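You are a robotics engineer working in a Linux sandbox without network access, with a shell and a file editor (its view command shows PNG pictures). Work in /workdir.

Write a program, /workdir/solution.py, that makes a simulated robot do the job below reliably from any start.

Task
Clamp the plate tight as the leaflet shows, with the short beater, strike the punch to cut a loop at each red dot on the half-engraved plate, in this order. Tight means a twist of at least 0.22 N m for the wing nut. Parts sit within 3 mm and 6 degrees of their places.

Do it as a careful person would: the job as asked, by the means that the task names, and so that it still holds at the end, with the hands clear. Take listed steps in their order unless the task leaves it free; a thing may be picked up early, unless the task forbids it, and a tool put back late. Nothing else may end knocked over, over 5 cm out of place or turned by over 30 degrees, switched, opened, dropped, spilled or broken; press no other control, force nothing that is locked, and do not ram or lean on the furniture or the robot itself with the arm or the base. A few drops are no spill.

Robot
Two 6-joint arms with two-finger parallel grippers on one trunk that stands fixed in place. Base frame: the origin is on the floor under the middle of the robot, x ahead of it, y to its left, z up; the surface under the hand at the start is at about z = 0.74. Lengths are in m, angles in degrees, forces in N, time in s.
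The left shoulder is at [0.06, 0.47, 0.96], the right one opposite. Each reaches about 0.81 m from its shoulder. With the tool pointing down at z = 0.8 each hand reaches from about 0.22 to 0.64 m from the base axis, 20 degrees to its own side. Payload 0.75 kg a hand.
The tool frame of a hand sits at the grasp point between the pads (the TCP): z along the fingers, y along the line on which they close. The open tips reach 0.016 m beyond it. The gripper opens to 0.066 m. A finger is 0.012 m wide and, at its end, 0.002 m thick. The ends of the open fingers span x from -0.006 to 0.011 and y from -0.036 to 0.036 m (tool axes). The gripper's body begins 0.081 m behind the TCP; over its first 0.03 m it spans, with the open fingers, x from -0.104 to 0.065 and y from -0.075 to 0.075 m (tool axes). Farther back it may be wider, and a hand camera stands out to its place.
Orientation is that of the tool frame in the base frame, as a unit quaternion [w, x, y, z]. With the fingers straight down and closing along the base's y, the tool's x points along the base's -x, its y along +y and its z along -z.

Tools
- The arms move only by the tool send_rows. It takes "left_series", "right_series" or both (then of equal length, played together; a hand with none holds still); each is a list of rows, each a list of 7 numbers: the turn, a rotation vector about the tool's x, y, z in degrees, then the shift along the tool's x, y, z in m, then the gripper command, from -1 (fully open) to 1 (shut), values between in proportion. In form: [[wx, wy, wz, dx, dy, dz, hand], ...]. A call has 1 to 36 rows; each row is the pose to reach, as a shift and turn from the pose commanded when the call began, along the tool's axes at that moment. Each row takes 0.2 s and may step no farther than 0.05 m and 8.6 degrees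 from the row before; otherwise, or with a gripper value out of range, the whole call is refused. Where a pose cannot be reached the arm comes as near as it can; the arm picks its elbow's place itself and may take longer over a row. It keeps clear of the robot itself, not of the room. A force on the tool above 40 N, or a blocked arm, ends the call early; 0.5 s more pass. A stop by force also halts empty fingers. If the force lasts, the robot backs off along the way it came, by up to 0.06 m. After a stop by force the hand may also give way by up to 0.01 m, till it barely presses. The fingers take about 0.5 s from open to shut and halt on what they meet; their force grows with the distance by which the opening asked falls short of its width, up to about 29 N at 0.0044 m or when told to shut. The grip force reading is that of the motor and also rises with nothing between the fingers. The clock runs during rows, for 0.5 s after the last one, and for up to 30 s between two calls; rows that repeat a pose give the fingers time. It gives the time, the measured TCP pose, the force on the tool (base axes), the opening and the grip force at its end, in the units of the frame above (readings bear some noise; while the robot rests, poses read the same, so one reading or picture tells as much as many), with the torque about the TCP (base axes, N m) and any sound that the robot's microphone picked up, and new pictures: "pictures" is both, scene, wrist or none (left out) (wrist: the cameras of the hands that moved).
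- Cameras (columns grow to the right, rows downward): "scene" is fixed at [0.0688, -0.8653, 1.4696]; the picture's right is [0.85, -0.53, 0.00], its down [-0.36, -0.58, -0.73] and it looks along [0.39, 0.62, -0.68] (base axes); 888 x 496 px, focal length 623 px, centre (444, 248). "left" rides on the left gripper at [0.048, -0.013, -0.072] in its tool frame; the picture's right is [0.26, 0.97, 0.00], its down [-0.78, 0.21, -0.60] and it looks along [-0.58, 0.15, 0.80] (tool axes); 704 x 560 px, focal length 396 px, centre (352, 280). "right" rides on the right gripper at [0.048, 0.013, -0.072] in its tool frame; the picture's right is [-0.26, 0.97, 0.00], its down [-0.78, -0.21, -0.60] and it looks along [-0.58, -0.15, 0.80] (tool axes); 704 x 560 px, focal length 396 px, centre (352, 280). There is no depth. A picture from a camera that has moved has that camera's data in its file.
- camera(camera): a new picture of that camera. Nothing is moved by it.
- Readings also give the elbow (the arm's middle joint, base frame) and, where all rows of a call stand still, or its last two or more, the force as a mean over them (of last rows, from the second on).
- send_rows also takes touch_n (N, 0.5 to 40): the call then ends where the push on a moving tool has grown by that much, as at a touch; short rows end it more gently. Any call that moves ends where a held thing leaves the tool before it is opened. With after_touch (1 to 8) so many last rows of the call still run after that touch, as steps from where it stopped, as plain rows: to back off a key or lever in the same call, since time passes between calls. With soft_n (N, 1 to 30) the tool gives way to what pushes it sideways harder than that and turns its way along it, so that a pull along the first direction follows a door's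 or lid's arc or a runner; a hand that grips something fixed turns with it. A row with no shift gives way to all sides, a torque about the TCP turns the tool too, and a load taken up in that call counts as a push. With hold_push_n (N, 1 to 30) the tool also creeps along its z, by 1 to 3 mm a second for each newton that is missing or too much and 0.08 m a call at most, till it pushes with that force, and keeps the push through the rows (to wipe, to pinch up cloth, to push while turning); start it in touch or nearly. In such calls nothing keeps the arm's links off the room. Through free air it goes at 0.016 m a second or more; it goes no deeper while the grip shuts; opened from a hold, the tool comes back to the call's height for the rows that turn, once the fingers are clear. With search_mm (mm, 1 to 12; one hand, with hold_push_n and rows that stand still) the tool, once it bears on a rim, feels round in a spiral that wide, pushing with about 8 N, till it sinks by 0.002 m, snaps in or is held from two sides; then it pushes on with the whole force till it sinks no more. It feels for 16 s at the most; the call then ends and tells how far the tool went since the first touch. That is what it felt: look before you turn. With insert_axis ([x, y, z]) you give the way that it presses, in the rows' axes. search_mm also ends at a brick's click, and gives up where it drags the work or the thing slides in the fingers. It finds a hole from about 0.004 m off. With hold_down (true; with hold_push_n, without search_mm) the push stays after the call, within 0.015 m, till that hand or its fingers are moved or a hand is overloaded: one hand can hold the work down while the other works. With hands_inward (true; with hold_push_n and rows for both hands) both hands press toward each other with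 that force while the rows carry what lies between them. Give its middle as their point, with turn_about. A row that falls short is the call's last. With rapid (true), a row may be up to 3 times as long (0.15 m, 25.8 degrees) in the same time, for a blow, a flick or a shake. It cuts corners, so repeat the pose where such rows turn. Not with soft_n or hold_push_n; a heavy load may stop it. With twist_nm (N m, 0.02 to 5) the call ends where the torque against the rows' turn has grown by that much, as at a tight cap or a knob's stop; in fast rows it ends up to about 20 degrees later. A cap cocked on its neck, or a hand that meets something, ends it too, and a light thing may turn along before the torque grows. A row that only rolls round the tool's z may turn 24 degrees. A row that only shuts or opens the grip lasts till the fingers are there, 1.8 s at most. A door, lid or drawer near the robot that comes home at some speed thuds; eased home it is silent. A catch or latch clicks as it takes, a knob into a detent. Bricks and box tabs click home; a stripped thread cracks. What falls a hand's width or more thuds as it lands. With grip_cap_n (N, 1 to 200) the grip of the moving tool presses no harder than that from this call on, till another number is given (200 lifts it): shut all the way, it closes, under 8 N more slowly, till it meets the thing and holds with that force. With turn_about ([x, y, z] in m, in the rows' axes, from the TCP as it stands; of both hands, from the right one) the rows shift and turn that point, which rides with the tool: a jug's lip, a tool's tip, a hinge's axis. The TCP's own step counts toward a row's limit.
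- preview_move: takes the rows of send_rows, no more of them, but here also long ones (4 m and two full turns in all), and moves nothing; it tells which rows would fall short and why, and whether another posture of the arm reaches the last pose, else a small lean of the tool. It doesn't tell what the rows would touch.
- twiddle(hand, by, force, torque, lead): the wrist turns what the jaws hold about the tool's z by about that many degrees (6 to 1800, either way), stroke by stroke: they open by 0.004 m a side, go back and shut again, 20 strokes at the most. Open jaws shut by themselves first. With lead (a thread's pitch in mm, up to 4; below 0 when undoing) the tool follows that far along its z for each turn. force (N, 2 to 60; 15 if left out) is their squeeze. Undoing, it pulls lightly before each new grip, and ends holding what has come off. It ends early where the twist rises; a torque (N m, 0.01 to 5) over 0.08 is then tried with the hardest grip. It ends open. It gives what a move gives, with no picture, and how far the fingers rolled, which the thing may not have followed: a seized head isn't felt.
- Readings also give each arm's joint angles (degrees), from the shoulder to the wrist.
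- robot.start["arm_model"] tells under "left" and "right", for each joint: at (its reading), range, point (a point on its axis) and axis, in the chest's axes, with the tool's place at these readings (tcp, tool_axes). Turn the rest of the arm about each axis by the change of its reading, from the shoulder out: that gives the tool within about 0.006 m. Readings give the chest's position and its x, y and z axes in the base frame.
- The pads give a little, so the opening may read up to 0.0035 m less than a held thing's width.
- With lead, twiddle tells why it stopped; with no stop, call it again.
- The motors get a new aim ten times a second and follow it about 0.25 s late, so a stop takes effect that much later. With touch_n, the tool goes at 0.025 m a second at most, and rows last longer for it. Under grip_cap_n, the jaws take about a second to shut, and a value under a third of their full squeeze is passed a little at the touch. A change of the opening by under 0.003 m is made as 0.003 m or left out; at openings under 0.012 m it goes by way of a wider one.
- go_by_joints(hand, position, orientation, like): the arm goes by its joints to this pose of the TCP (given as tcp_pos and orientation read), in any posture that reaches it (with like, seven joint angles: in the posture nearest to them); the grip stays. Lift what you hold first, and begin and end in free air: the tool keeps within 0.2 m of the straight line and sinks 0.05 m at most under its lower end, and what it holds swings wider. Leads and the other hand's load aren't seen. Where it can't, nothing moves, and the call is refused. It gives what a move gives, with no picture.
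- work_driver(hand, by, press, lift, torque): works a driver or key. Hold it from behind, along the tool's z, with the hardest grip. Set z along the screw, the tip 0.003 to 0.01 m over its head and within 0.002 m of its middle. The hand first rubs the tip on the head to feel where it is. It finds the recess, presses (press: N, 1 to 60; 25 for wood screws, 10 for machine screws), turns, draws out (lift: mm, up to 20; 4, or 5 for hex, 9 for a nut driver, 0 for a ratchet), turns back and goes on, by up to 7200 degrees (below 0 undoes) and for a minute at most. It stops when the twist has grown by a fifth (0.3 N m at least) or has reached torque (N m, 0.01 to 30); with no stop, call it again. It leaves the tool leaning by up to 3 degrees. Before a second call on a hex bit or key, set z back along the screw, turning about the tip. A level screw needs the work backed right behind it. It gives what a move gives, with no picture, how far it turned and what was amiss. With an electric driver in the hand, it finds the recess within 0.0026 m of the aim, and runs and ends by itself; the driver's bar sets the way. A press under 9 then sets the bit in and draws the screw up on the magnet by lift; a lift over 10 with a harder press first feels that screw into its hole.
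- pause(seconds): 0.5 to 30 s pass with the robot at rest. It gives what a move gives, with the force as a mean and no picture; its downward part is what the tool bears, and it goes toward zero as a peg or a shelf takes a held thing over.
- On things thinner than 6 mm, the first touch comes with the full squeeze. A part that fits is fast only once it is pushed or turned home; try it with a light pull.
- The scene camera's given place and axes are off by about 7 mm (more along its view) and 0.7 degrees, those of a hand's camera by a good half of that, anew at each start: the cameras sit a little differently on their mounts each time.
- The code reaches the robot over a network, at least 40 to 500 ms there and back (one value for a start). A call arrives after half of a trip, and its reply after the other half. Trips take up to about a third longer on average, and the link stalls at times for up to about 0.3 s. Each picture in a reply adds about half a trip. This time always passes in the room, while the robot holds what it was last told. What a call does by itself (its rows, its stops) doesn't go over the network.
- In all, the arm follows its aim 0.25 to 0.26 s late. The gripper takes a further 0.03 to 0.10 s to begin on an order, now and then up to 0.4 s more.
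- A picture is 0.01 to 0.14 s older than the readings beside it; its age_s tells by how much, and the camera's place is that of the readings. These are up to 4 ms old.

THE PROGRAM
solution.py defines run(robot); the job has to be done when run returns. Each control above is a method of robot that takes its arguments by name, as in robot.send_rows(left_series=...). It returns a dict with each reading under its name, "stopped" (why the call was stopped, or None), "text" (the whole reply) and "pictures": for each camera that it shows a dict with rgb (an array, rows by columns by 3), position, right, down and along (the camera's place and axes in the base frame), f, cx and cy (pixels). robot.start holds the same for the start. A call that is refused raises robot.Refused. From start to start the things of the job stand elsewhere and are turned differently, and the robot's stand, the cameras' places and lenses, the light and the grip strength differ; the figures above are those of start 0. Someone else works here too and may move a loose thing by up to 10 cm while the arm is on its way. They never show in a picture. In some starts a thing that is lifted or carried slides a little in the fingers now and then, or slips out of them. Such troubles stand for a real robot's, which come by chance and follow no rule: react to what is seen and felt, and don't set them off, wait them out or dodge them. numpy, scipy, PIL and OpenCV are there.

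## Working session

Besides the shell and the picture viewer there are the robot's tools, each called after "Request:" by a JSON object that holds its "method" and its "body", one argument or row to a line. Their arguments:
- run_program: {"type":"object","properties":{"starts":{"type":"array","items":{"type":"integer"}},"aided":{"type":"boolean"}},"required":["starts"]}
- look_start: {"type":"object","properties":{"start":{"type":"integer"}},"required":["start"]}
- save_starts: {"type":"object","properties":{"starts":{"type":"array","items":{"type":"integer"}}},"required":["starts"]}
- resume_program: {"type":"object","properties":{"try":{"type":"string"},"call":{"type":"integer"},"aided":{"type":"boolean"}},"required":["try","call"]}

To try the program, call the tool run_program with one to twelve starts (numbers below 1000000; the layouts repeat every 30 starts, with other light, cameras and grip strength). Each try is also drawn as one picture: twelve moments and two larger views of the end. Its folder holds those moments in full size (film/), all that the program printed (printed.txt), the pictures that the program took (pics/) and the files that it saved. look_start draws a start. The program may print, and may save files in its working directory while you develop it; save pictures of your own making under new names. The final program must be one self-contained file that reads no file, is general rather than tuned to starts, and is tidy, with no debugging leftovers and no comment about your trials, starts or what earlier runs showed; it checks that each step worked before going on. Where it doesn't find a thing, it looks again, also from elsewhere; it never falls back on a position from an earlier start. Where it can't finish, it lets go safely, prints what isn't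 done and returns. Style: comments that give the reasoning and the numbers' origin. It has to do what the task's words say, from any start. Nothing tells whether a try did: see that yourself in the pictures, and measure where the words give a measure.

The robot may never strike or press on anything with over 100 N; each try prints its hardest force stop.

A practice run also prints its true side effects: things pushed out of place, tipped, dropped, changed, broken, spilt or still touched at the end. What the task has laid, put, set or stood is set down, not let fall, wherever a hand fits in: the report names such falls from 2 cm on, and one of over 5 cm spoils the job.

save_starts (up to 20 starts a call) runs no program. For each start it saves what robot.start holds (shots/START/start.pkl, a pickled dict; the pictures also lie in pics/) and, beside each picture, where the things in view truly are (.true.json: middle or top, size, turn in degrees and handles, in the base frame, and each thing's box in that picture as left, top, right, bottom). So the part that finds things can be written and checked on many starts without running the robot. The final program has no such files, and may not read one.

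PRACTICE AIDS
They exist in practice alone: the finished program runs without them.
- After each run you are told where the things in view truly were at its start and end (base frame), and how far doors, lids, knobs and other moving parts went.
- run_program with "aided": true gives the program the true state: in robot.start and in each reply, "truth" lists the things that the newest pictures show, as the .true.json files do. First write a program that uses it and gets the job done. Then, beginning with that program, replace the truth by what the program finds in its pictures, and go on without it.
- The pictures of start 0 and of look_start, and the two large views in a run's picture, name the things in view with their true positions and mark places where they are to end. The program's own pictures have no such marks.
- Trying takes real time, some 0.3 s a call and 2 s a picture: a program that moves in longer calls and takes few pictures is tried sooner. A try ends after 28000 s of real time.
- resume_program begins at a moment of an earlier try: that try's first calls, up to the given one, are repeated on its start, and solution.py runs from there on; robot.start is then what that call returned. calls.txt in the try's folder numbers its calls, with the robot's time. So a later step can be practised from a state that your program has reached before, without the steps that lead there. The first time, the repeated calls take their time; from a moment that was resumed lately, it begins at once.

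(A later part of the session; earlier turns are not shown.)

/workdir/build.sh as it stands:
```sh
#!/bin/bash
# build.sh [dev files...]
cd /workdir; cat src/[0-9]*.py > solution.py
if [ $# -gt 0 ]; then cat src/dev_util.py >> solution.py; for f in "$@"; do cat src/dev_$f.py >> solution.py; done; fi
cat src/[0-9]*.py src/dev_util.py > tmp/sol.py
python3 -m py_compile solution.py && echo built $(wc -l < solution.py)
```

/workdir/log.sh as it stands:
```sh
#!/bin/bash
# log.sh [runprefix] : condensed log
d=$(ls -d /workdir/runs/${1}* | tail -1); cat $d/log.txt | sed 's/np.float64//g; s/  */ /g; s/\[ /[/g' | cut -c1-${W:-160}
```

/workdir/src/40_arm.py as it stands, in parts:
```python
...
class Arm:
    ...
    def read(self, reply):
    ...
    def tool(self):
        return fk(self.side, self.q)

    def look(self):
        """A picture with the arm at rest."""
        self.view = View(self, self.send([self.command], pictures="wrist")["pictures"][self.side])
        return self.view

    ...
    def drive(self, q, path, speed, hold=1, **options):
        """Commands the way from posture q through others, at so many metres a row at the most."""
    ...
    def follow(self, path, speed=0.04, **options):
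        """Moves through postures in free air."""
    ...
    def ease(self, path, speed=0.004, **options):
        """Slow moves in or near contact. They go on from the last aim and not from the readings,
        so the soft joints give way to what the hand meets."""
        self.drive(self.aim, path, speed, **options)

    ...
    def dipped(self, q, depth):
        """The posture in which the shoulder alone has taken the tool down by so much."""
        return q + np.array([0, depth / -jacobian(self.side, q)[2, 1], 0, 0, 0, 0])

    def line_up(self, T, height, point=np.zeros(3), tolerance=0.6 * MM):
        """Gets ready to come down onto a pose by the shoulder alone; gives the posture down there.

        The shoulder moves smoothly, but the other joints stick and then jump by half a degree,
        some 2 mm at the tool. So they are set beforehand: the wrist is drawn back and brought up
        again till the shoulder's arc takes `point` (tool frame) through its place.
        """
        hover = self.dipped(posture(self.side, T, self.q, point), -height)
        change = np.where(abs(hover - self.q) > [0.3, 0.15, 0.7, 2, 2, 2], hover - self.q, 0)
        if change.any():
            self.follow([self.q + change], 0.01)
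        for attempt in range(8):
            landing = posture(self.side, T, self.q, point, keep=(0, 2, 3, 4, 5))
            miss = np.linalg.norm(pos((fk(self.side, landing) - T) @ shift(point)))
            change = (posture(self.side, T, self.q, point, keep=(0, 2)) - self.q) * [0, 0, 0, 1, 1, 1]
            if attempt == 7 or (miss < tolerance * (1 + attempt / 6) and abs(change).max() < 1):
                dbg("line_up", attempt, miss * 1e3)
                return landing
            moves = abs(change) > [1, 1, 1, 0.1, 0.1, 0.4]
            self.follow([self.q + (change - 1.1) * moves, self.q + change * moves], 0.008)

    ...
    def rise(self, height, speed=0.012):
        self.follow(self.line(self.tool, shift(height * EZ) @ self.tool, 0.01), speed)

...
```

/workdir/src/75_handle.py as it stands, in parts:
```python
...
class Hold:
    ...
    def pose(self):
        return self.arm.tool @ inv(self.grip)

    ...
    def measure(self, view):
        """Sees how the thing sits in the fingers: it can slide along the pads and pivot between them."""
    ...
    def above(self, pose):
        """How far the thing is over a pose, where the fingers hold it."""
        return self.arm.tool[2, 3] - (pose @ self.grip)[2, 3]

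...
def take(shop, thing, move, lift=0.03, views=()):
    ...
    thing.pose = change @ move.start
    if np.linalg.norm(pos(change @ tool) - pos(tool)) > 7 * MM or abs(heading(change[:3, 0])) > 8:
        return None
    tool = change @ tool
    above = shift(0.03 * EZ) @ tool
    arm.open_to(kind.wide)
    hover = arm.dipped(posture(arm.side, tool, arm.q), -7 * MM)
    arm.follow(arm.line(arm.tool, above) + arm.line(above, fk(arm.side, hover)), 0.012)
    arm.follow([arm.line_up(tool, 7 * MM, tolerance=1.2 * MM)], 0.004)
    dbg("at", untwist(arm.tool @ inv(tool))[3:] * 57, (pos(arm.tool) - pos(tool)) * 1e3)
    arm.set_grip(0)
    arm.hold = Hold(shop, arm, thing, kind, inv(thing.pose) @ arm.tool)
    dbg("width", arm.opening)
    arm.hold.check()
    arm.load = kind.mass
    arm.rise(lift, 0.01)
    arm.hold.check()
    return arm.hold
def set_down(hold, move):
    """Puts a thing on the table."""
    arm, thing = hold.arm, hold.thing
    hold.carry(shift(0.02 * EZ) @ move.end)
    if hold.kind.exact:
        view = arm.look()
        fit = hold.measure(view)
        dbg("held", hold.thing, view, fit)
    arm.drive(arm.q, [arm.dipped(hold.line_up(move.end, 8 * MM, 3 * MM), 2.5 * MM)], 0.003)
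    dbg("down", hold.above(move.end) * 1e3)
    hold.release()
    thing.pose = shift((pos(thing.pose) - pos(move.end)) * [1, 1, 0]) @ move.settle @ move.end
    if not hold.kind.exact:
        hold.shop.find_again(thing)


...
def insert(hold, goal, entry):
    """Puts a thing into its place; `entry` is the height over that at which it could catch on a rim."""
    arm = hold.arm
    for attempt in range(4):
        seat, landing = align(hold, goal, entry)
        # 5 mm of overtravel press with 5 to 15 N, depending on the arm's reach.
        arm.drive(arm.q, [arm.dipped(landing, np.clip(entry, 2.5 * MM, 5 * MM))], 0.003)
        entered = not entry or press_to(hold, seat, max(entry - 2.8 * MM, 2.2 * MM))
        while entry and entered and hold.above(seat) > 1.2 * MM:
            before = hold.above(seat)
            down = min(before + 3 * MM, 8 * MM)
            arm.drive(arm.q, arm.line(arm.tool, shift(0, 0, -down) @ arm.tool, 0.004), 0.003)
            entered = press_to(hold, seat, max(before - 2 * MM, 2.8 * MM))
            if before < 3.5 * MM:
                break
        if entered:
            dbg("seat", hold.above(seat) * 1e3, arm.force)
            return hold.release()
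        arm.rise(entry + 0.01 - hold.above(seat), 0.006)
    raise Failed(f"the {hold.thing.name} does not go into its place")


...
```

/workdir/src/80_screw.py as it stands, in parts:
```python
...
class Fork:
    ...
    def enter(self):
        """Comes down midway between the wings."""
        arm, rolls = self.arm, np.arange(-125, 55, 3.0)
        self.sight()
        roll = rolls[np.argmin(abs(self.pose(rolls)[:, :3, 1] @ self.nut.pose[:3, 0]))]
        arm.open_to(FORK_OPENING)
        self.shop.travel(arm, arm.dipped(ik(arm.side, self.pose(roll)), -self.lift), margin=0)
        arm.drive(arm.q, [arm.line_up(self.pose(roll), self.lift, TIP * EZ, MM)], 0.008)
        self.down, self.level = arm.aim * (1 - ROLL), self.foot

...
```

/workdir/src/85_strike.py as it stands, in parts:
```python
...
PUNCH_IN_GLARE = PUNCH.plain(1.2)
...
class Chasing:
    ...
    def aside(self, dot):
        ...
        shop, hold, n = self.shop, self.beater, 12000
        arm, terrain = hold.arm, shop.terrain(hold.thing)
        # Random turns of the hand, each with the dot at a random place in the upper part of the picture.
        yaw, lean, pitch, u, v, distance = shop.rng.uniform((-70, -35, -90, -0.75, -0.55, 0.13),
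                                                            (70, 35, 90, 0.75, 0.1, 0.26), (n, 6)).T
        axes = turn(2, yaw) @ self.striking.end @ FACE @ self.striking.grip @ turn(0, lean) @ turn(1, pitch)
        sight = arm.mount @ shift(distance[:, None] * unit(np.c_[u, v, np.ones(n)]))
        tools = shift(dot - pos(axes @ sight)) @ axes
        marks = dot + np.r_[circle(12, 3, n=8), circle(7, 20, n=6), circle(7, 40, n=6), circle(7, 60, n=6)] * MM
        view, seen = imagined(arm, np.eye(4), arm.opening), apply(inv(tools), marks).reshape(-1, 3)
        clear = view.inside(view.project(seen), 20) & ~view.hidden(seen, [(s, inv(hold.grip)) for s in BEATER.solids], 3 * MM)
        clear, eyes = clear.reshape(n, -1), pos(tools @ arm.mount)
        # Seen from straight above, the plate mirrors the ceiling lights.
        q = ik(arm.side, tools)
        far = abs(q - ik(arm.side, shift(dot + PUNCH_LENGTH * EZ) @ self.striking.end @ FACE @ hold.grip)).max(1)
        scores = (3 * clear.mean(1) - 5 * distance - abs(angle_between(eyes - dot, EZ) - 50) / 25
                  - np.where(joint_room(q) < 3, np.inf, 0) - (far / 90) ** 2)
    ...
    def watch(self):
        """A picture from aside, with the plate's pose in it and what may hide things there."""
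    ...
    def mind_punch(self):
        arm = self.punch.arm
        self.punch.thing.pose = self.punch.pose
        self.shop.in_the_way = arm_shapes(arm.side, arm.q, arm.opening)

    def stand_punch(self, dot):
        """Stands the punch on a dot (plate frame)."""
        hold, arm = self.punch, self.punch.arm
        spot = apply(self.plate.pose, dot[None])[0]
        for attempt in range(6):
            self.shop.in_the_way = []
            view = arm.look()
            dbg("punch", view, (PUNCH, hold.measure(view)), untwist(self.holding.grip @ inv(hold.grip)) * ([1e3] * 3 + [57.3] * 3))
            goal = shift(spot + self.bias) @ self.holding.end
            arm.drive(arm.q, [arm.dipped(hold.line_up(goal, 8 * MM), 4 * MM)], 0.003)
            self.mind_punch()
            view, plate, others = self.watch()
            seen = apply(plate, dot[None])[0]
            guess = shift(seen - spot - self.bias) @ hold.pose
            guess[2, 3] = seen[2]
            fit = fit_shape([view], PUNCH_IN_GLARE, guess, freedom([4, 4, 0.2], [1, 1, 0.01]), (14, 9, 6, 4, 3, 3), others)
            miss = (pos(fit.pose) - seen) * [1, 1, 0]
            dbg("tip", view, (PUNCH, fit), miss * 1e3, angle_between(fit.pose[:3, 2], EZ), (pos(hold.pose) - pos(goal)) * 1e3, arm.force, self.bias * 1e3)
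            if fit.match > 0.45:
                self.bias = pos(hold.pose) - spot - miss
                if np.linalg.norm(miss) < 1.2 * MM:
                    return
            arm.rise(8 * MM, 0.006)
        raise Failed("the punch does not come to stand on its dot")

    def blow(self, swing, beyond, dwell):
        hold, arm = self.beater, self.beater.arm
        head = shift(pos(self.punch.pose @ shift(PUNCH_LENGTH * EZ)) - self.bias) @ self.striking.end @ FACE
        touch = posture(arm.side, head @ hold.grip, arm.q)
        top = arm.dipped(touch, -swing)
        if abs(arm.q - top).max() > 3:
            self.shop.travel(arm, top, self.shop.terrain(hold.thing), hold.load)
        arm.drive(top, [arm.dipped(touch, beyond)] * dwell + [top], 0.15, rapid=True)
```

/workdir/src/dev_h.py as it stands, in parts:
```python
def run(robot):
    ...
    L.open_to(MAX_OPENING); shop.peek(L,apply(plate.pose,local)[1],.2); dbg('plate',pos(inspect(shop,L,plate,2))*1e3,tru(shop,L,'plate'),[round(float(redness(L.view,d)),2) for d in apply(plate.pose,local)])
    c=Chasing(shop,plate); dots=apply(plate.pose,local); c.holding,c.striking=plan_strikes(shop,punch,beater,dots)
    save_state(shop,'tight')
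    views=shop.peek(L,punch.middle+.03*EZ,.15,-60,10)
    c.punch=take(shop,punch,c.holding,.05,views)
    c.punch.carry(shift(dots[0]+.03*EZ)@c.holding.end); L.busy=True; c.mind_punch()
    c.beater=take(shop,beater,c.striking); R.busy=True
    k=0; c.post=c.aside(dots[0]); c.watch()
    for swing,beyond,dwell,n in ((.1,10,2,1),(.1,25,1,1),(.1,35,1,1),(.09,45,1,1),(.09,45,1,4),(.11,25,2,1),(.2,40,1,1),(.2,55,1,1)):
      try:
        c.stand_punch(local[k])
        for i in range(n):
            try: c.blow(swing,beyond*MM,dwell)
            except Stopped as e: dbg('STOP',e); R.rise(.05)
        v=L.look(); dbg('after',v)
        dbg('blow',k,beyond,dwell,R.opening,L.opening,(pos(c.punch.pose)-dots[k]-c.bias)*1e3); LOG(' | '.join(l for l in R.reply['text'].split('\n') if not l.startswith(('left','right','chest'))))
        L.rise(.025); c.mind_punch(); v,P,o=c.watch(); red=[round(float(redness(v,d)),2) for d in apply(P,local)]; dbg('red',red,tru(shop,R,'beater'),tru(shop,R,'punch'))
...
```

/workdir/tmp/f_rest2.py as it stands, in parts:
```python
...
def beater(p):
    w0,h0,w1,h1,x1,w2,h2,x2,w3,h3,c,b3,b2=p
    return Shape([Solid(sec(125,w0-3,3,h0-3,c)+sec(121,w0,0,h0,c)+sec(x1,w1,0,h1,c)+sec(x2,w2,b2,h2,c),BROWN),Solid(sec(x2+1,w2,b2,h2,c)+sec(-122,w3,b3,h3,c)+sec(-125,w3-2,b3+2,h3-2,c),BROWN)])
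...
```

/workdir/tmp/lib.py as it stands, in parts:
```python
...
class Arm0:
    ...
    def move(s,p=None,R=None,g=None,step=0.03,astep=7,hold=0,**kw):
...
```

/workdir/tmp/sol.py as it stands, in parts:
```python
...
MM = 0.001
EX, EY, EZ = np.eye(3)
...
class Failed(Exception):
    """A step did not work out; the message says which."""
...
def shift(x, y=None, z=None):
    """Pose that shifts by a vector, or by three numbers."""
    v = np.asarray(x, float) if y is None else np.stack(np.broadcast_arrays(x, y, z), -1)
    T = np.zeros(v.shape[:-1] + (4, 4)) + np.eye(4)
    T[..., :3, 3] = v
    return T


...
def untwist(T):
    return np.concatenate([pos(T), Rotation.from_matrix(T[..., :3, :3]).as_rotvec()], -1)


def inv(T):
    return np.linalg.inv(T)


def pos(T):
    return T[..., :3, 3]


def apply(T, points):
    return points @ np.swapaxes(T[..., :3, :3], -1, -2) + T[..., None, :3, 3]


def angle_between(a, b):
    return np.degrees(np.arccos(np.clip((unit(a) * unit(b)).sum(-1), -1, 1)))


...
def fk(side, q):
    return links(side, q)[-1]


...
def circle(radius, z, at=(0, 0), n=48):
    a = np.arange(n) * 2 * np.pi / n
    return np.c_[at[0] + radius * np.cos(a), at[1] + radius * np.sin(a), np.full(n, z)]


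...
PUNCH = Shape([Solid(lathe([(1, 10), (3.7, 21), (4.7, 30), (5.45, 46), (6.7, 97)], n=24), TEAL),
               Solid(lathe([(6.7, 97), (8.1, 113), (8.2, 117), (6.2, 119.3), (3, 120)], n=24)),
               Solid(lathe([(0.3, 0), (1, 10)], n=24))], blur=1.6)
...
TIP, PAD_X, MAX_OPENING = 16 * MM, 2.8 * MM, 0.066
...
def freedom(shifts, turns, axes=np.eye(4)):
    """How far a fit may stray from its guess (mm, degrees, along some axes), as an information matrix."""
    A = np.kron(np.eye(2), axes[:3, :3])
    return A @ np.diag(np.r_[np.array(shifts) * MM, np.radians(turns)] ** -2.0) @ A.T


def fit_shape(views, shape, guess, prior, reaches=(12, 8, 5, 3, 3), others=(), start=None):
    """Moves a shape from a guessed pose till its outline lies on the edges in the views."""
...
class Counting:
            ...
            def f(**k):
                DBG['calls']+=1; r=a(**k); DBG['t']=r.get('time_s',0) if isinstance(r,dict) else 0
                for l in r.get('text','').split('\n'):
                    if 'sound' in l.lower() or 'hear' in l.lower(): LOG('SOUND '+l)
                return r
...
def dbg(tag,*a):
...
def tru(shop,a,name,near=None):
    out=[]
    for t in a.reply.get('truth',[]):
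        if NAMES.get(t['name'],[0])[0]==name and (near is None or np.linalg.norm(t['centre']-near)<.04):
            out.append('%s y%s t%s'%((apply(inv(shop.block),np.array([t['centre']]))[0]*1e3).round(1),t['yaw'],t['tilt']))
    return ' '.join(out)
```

```bash
cd /workdir; python3 - <<'E'
s=open('src/40_arm.py').read()
s=s.replace('''    def line_up(self, T,''','''    def descend(self, landing, beyond=0.0, speed=0.003):
        """Comes down to a posture by the shoulder, and is told to go `beyond` it. Small steps first
        take up the friction, which varies by several millimetres; the rest is then followed exactly."""
        start, drop = self.tool[2, 3], self.tool[2, 3] - fk(self.side, landing)[2, 3]
        self.drive(self.q, [self.dipped(self.q, 2.5 * MM)], speed)
        for _ in range(6):
            if start - self.tool[2, 3] > MM:
                break
            self.ease([self.dipped(self.aim, 2.5 * MM)], speed)
        self.ease([self.dipped(self.aim, max(drop - start + self.tool[2, 3], 0) + beyond)], speed)

    def line_up(self, T,''')
open('src/40_arm.py','w').write(s)
s=open('src/75_handle.py').read()
s=s.replace("    arm.follow([arm.line_up(tool, 7 * MM, tolerance=1.2 * MM)], 0.004)\n","    arm.descend(arm.line_up(tool, 7 * MM, tolerance=1.2 * MM))\n")
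s=s.replace("arm.drive(arm.q, [arm.dipped(hold.line_up(move.end, 8 * MM, 3 * MM), 2.5 * MM)], 0.003)","arm.descend(hold.line_up(move.end, 8 * MM, 3 * MM), 2.5 * MM)")
s=s.replace("arm.drive(arm.q, [arm.dipped(landing, np.clip(entry, 2.5 * MM, 5 * MM))], 0.003)","arm.descend(landing, np.clip(entry, 2.5 * MM, 5 * MM))")
open('src/75_handle.py','w').write(s)
s=open('src/80_screw.py').read()
s=s.replace("arm.drive(arm.q, [arm.line_up(self.pose(roll), self.lift, TIP * EZ, MM)], 0.008)","arm.descend(arm.line_up(self.pose(roll), self.lift, TIP * EZ, MM), speed=0.008)")
open('src/80_screw.py','w').write(s)
s=open('src/85_strike.py').read()
a=s.index("    def stand_punch("); b=s.index("    def blow(")
s=s[:a]+'''    def stand_punch(self, dot):
        """Stands the punch on a dot (plate frame)."""
        hold, arm = self.punch, self.punch.arm
        spot = apply(self.plate.pose, dot[None])[0]
        view = arm.look()
        dbg("punch", view, (PUNCH, hold.measure(view)), untwist(self.holding.grip @ inv(hold.grip)) * ([1e3] * 3 + [57.3] * 3))
        for attempt in range(10):
            goal = shift(spot + self.bias) @ self.holding.end
            arm.descend(hold.line_up(goal, 10 * MM), 3 * MM)
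            # The tip is on the plate when the hand no longer follows the shoulder's command.
            for _ in range(4):
                before = hold.above(goal)
                arm.ease([arm.dipped(arm.aim, 3 * MM)], 0.003)
                dbg("lower", before * 1e3, hold.above(goal) * 1e3)
                if before - hold.above(goal) < 1.3 * MM:
                    break
            self.mind_punch()
            view, plate, others = self.watch()
            seen = apply(plate, dot[None])[0]
            guess = shift(seen - spot - self.bias) @ hold.pose
            guess[2, 3] = seen[2]
            fit = fit_shape([view], PUNCH_IN_GLARE, guess, freedom([4, 4, 0.2], [1, 1, 0.01]), (14, 9, 6, 4, 3, 3), others)
            miss = (pos(fit.pose) - seen) * [1, 1, 0]
            dbg("tip", view, (PUNCH, fit), miss * 1e3, angle_between(fit.pose[:3, 2], EZ), (pos(hold.pose) - pos(goal)) * 1e3, arm.force, self.bias * 1e3, tru(self.shop, self.beater.arm, 'punch'))
            if fit.match > 0.45:
                self.bias = pos(hold.pose) - spot - miss
                if np.linalg.norm(miss) < (1.1 + 0.15 * attempt) * MM:
                    return
            arm.rise(10 * MM, 0.006)
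        raise Failed("the punch does not come to stand on its dot")

'''+s[b:]
s=s.replace("np.r_[circle(12, 3, n=8), circle(7, 20, n=6)","np.r_[circle(20, 3, n=8), circle(7, 20, n=6)")
open('src/85_strike.py','w').write(s)
s=open('src/dev_h.py').read()
s=s.replace("((.1,10,2,1),(.1,25,1,1),(.1,35,1,1),(.09,45,1,1),(.09,45,1,4),(.11,25,2,1),(.2,40,1,1),(.2,55,1,1))","((.1,25,1,1),(.09,45,1,1),(.09,45,1,3),(.11,20,2,1),(.2,55,1,1),(.09,45,1,6))")
open('src/dev_h.py','w').write(s)
E
./build.sh h
```

```text
built 2373
```

Request:
{"method": "resume_program", "body": {
  "try": "runs/035_start1",
  "call": 786,
  "aided": true
}}

```text
start 1: the program ran to its end; ended at 2051 s after 251 calls; force stops 1, the hardest at 40 N; side effects: chase punch is still touched; chase beater does not stay where it was left; picture: runs/041_start1/film.png
truly, at the start (base frame, m): round anvil middle [0.417, 0.453, 0.749], turned -31.0 degrees; leather ring middle [0.619, 0.245, 0.749], turned -95.0 degrees; half-engraved plate middle [0.355, 0.283, 0.754], turned -86.0 degrees; heel post middle [0.444, -0.333, 0.76], turned -159.0 degrees; clamp strap middle [0.611, -0.185, 0.746], turned 166.0 degrees; heel post middle [0.489, -0.391, 0.76], turned -163.0 degrees; clamp strap middle [0.596, -0.394, 0.746], turned 93.0 degrees; heel post middle [0.45, -0.209, 0.76], turned 127.0 degrees; clamp strap middle [0.377, -0.21, 0.746], turned 131.0 degrees; wing nut middle [0.305, -0.162, 0.747], turned 159.0 degrees; wing nut middle [0.539, -0.281, 0.747], turned -21.0 degrees; wing nut middle [0.303, -0.249, 0.747], turned -102.0 degrees; short beater middle [0.439, -0.469, 0.762], turned 7.0 degrees
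truly, at the end (base frame, m): half-engraved plate middle [0.454, -0.01, 0.796], turned -92.0 degrees; heel post middle [0.59, -0.01, 0.79], turned -93.0 degrees; clamp strap middle [0.401, -0.104, 0.816], turned -121.0 degrees; heel post middle [0.388, 0.107, 0.79], turned -93.0 degrees; clamp strap middle [0.4, 0.084, 0.816], turned 121.0 degrees; heel post middle [0.387, -0.127, 0.79], turned 23.0 degrees; clamp strap middle [0.563, -0.01, 0.816], turned 1.0 degrees; wing nut middle [0.401, -0.103, 0.835], turned 131.0 degrees; wing nut middle [0.563, -0.01, 0.835], turned 118.0 degrees; wing nut middle [0.401, 0.083, 0.835], turned 56.0 degrees; short beater middle [0.517, -0.075, 0.907], turned -102.0 degrees; teal punch middle [0.407, 0.013, 0.882], turned -149.0 degrees; leaflet middle [0.81, -0.075, 0.873], turned -88.0 degrees
```

```bash
cd /workdir; W=240 ./log.sh 041 | sed -n '/STATE tight/,$p' | grep -v -e line_up -e time_s -e watch
```

```text
[841 1699s] STATE tight at call 841
[845 1713s] take punch m0.78/205 [-1.2 1.5 -1.7] #93
[851 1726s] at [0.6 -0.66 -0.48] [0.55 -0.71 -0.24]
[852 1728s] width 0.0103
[856 1741s] take beater m0.94/133 [-1.7 -0.9 1.5] #94
[866 1757s] at [0.53 -0.71 -0.29] [0.67 1.47 0.58]
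[867 1758s] width 0.0467
[868 1760s] aside 0.2087 [28.37 34.95 89.66 74.64 37.72 77.57]
[871 1772s] punch m0.71/120 [-0.86 0.66 1.71 0.59 0.88 -0.29] #96
[879 1784s] lower -0.743 -0.7471
[880 1785s] tip m0.68/47 [1.98 2.08 0. ] 0.6484 [1.22 0.19 -0.69] [-2.1 5.7 5.1] [0. 0. 0.] [-50.3 22. 80.7] y-142.0 t1 #98
[886 1794s] lower -0.1321 -0.1816
[887 1795s] tip m0.53/45 [0.17 0.8 0. ] 1.094 [0.39 0.65 -0.11] [0.4 0.2 5.1] [-0.76 -1.89 -0.69] [-51.3 20. 80.7] y-143.0 t1 #100
[890 1802s] after #101
[890 1802s] blow 0 25 1 0.0467 0.0099 [0.56 0.62 -0.04]
[893 1809s] red [0.77, 0.92, 0.01] [53.2 -77.5 126.7] y-104.0 t54 [-51.3 21. 104.7] y-144.0 t1
[894 1811s] punch m0.86/119 [-1.13 0.89 1.48 0.85 0.75 -0.5 ] #103
[899 1818s] lower -0.1514 -0.1924
[900 1819s] tip m0.60/45 [0.81 -1.38 -0. ] 0.8056 [0.56 -0.83 -0.23] [-3. 4.5 6.3] [-0.54 -2.04 -0.8 ] [-49.3 18. 80.7] y-143.0 t1 #105
[906 1828s] lower -0.1598 -0.2526
[907 1829s] tip m0.53/45 [-0.11 0.58 0. ] 0.3646 [0.55 0.28 -0.25] [-1.7 4.3 9.2] [-0.79 -1.49 -1.02] [-50.3 20. 80.7] y-144.0 t1 #107
[910 1836s] after #108
[910 1836s] blow 0 45 1 0.0467 0.0099 [0.64 0.45 -0.02]
[913 1843s] red [0.78, 0.93, 0.02] [54.2 -77.5 128.7] y-104.0 t53 [-50.3 21. 104.7] y-144.0 t2
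[914 1844s] punch m0.88/119 [-1.32 0.92 1.47 0.99 0.54 -0.54] #110
[919 1852s] lower -0.04356 0.0325
[920 1853s] tip m0.63/43 [0.73 -1.73 0. ] 0.3339 [0.89 -1.41 0.08] [-2.4 4.3 6.7] [-0.12 -1.78 -1.28] [-49.3 19. 80.7] y-145.0 t1 #112
[928 1866s] lower -0.03875 -0.02586
[929 1867s] tip m0.52/44 [0.24 1.5 0. ] 0.4152 [0.51 1.19 0.04] [-1.5 3.2 5.2] [0.04 -1.46 -1.19] [-50.3 21. 80.7] y-145.0 t1 #114
[936 1878s] lower -0.2549 -0.3452
[937 1879s] tip m0.52/44 [1.02 -0.91 0. ] 0.295 [1.03 -0.91 -0.3 ] [-2.4 6.2 6.8] [0.31 -1.78 -1.15] [-49.3 19. 80.7] y-145.0 t2 #116
[942 1890s] after #117
[942 1890s] blow 0 45 1 0.0475 0.0103 [1.98 -1.24 -0.04]
[945 1897s] red [0.77, 0.91, 0.0] [53.2 -73.5 130.7] y-103.0 t51 [-49.3 18. 104.7] y-146.0 t3
[946 1898s] punch m0.94/120 [-1.1 0.88 1.03 0.99 0.8 -0.52] #119
[951 1906s] lower -0.3776 -0.3777
[952 1907s] tip m0.56/48 [1.8 -1.11 -0. ] 0.1771 [0.91 0.51 -0.32] [-3.1 5.9 7.5] [0.32 -1.78 -1.45] [-49.3 20. 80.7] y-146.0 t2 #121
[959 1917s] lower -0.1846 -0.05133
[960 1918s] tip m0.57/47 [0.24 1.11 0. ] 0.1937 [0.65 0.8 -0.02] [-1.4 3.2 5.7] [-0.57 -0.16 -1.77] [-50.3 22. 80.7] y-146.0 t3 #123
[963 1926s] after #124
[963 1926s] blow 0 20 2 0.0475 0.0103 [0.52 0.85 -0.11]
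[966 1932s] red [0.77, 0.63, 0.01] [54.2 -70.5 130.7] y-103.0 t50 [-51.3 21. 106.7] y-146.0 t3
[967 1934s] punch m0.95/119 [-1.04 0.82 1. 0.87 0.83 -0.49] #126
[974 1944s] lower -0.2669 -0.2582
[975 1945s] tip m0.55/49 [1.24 -1.68 -0. ] 0.3014 [0.79 -0.55 -0.23] [-2.8 6.8 7.2] [-0.15 -0.47 -1.79] [-50.3 20. 80.7] y-146.0 t3 #128
[982 1956s] lower -0.2373 -0.3113
[983 1957s] tip m0.53/47 [0.12 0.16 0. ] 0.1249 [0.3 -0.43 -0.26] [-0.9 1.5 5.9] [-0.59 0.66 -2.02] [-51.3 22. 80.7] y-147.0 t3 #130
[985 1964s] STOP stopped in row 7 (right hand): the force on the tool passed its limit at 40 N (the readings are from after the stop); the commanded pose is now the measured one
[987 1967s] after #131
[987 1967s] blow 0 55 1 0.0479 0.0103 [0.51 1.47 0.16]
[990 1975s] red [0.68, 0.34, 0.0] [58.2 -71.5 134.7] y-103.0 t50 [-51.3 22. 119.7] y-147.0 t3
[991 1976s] punch m0.89/122 [-1.02 0.22 0.92 0.35 0.83 -0.07] #133
[1001 1991s] lower -0.1344 -0.1851
[1002 1993s] tip m0.47/49 [2.2 -2.11 -0. ] 0.3205 [1.7 -1.44 -0.12] [-1.1 1.9 6.1] [-0.41 0.07 -2.29] [-49.3 20. 80.7] y-147.0 t3 #135
[1014 2010s] lower -0.03911 -0.1061
[1015 2012s] tip m0.41/61 [1.56 -0.31 -0. ] 1.013 [1.28 0.2 0.02] [-2.1 4.4 7.9] [-0.91 0.75 -2.4 ] [-51.3 23. 80.7] y-148.0 t3 #137
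[1025 2026s] lower -0.1149 -0.09629
[1026 2027s] tip m0.48/48 [0.9 0.17 0. ] 1.166 [0.68 0.08 0.03] [-1.3 3. 7. ] [-0.91 0.75 -2.4 ] [-52.3 23. 80.7] y-148.0 t3 #139
[1034 2043s] after #140
[1034 2043s] blow 0 45 1 0.0486 0.0103 [1.77 -0.2 -0.27]
[1037 2050s] red [0.67, 0.55, 0.02] [58.2 -68.5 136.7] y-102.0 t48 [-51.3 20. 111.7] y-149.0 t3
[1037 2050s] STATE struck at call 1037
```

```bash
cd /workdir; cat > tmp/z8.py <<'E'
import cv2,glob,numpy as np,sys,json
r=sys.argv[1]; x,y=int(sys.argv[2]),int(sys.argv[3])
fs=sorted(glob.glob(glob.glob('/workdir/runs/%s_*'%r)[0]+'/pics/*right.png'),key=lambda f:int(f.split('/')[-1].split('_')[0]))
ims=[]
for k in sys.argv[4:]:
    im=cv2.imread(fs[int(k)]); ims.append(cv2.resize(im[max(y-70,0):y+70,max(x-70,0):x+70],None,fx=3.2,fy=3.2,interpolation=cv2.INTER_CUBIC))
cv2.imwrite('/workdir/tmp/a.png',np.vstack([np.hstack(ims[:len(ims)//2]),np.hstack(ims[len(ims)//2:])]))
E
python3 tmp/z8.py 041 130 220 -21 -19 -18 -15 -11 -8 -2 -1
```

```text
(no output)
```

View /workdir/tmp/a.png

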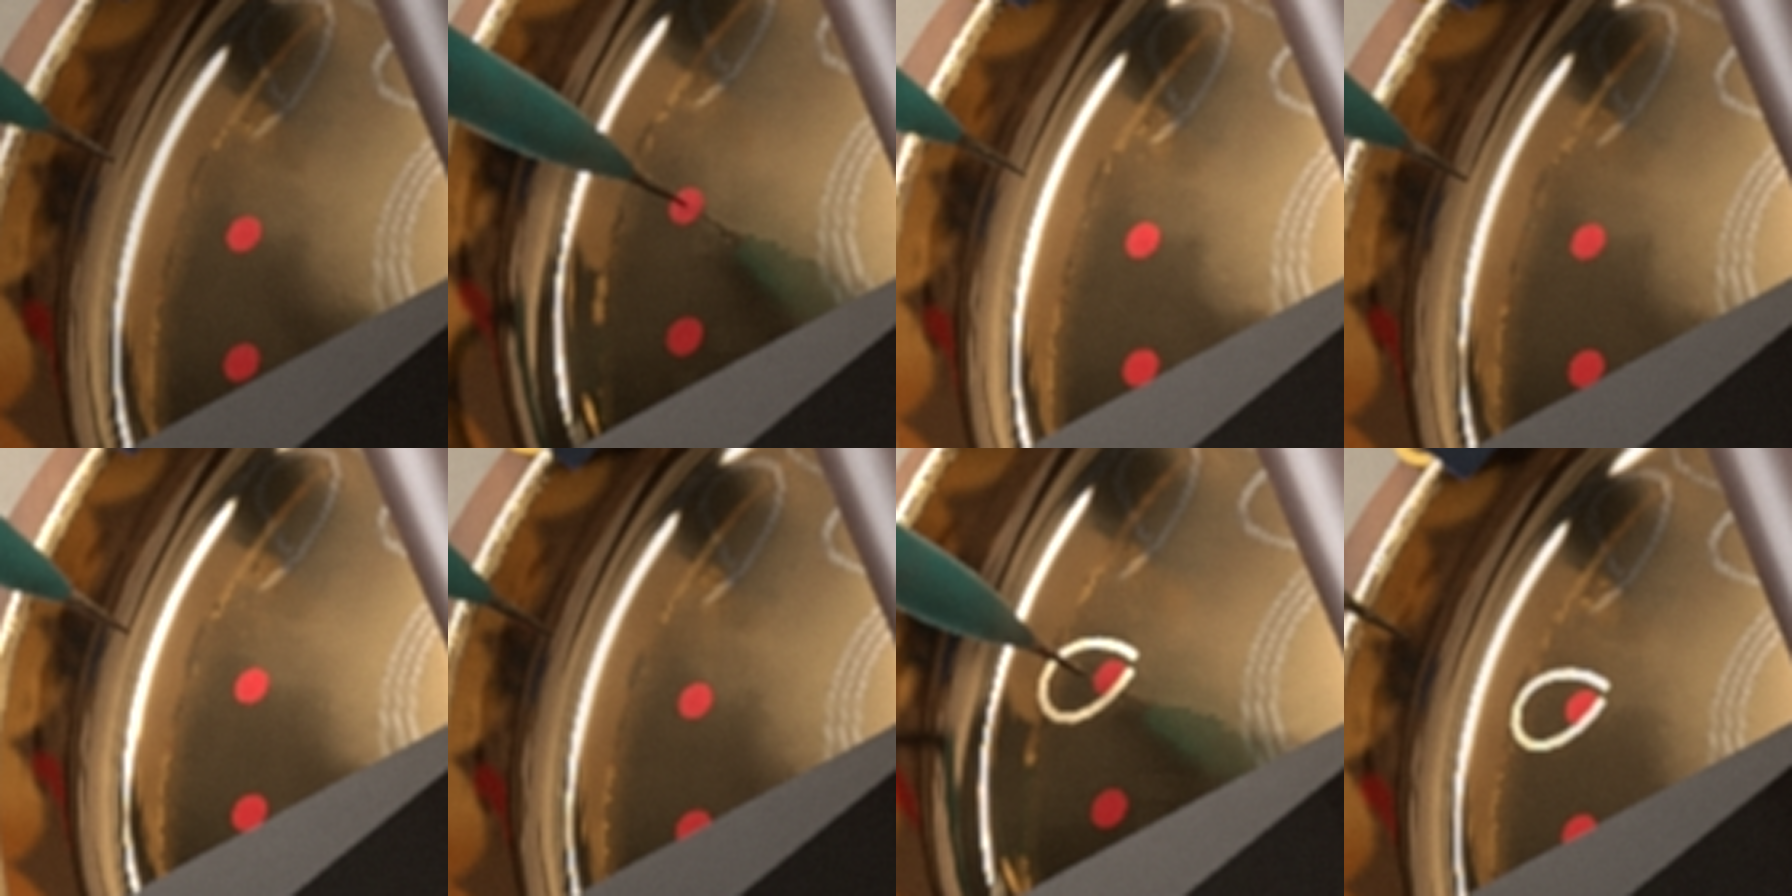

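```bash
cd /workdir; wc -l src/*; cat build.sh
```

```text
   191 src/10_kin.py
   188 src/20_shapes.py
   222 src/30_vision.py
   205 src/40_arm.py
   120 src/50_calib.py
   198 src/55_search.py
   240 src/60_plan.py
    48 src/65_places.py
   176 src/70_shop.py
   237 src/75_handle.py
    90 src/78_build.py
   150 src/80_screw.py
   170 src/85_strike.py
     5 src/dev_a.py
     5 src/dev_b.py
    19 src/dev_c.py
    24 src/dev_close.py
    16 src/dev_d.py
    25 src/dev_e.py
    13 src/dev_f.py
    20 src/dev_g.py
    31 src/dev_h.py
    33 src/dev_survey.py
   107 src/dev_util.py
  2533 total
#!/bin/bash
# build.sh [dev files...]
cd /workdir; cat src/[0-9]*.py > solution.py
if [ $# -gt 0 ]; then cat src/dev_util.py >> solution.py; for f in "$@"; do cat src/dev_$f.py >> solution.py; done; fi
cat src/[0-9]*.py src/dev_util.py > tmp/sol.py
python3 -m py_compile solution.py && echo built $(wc -l < solution.py)
```

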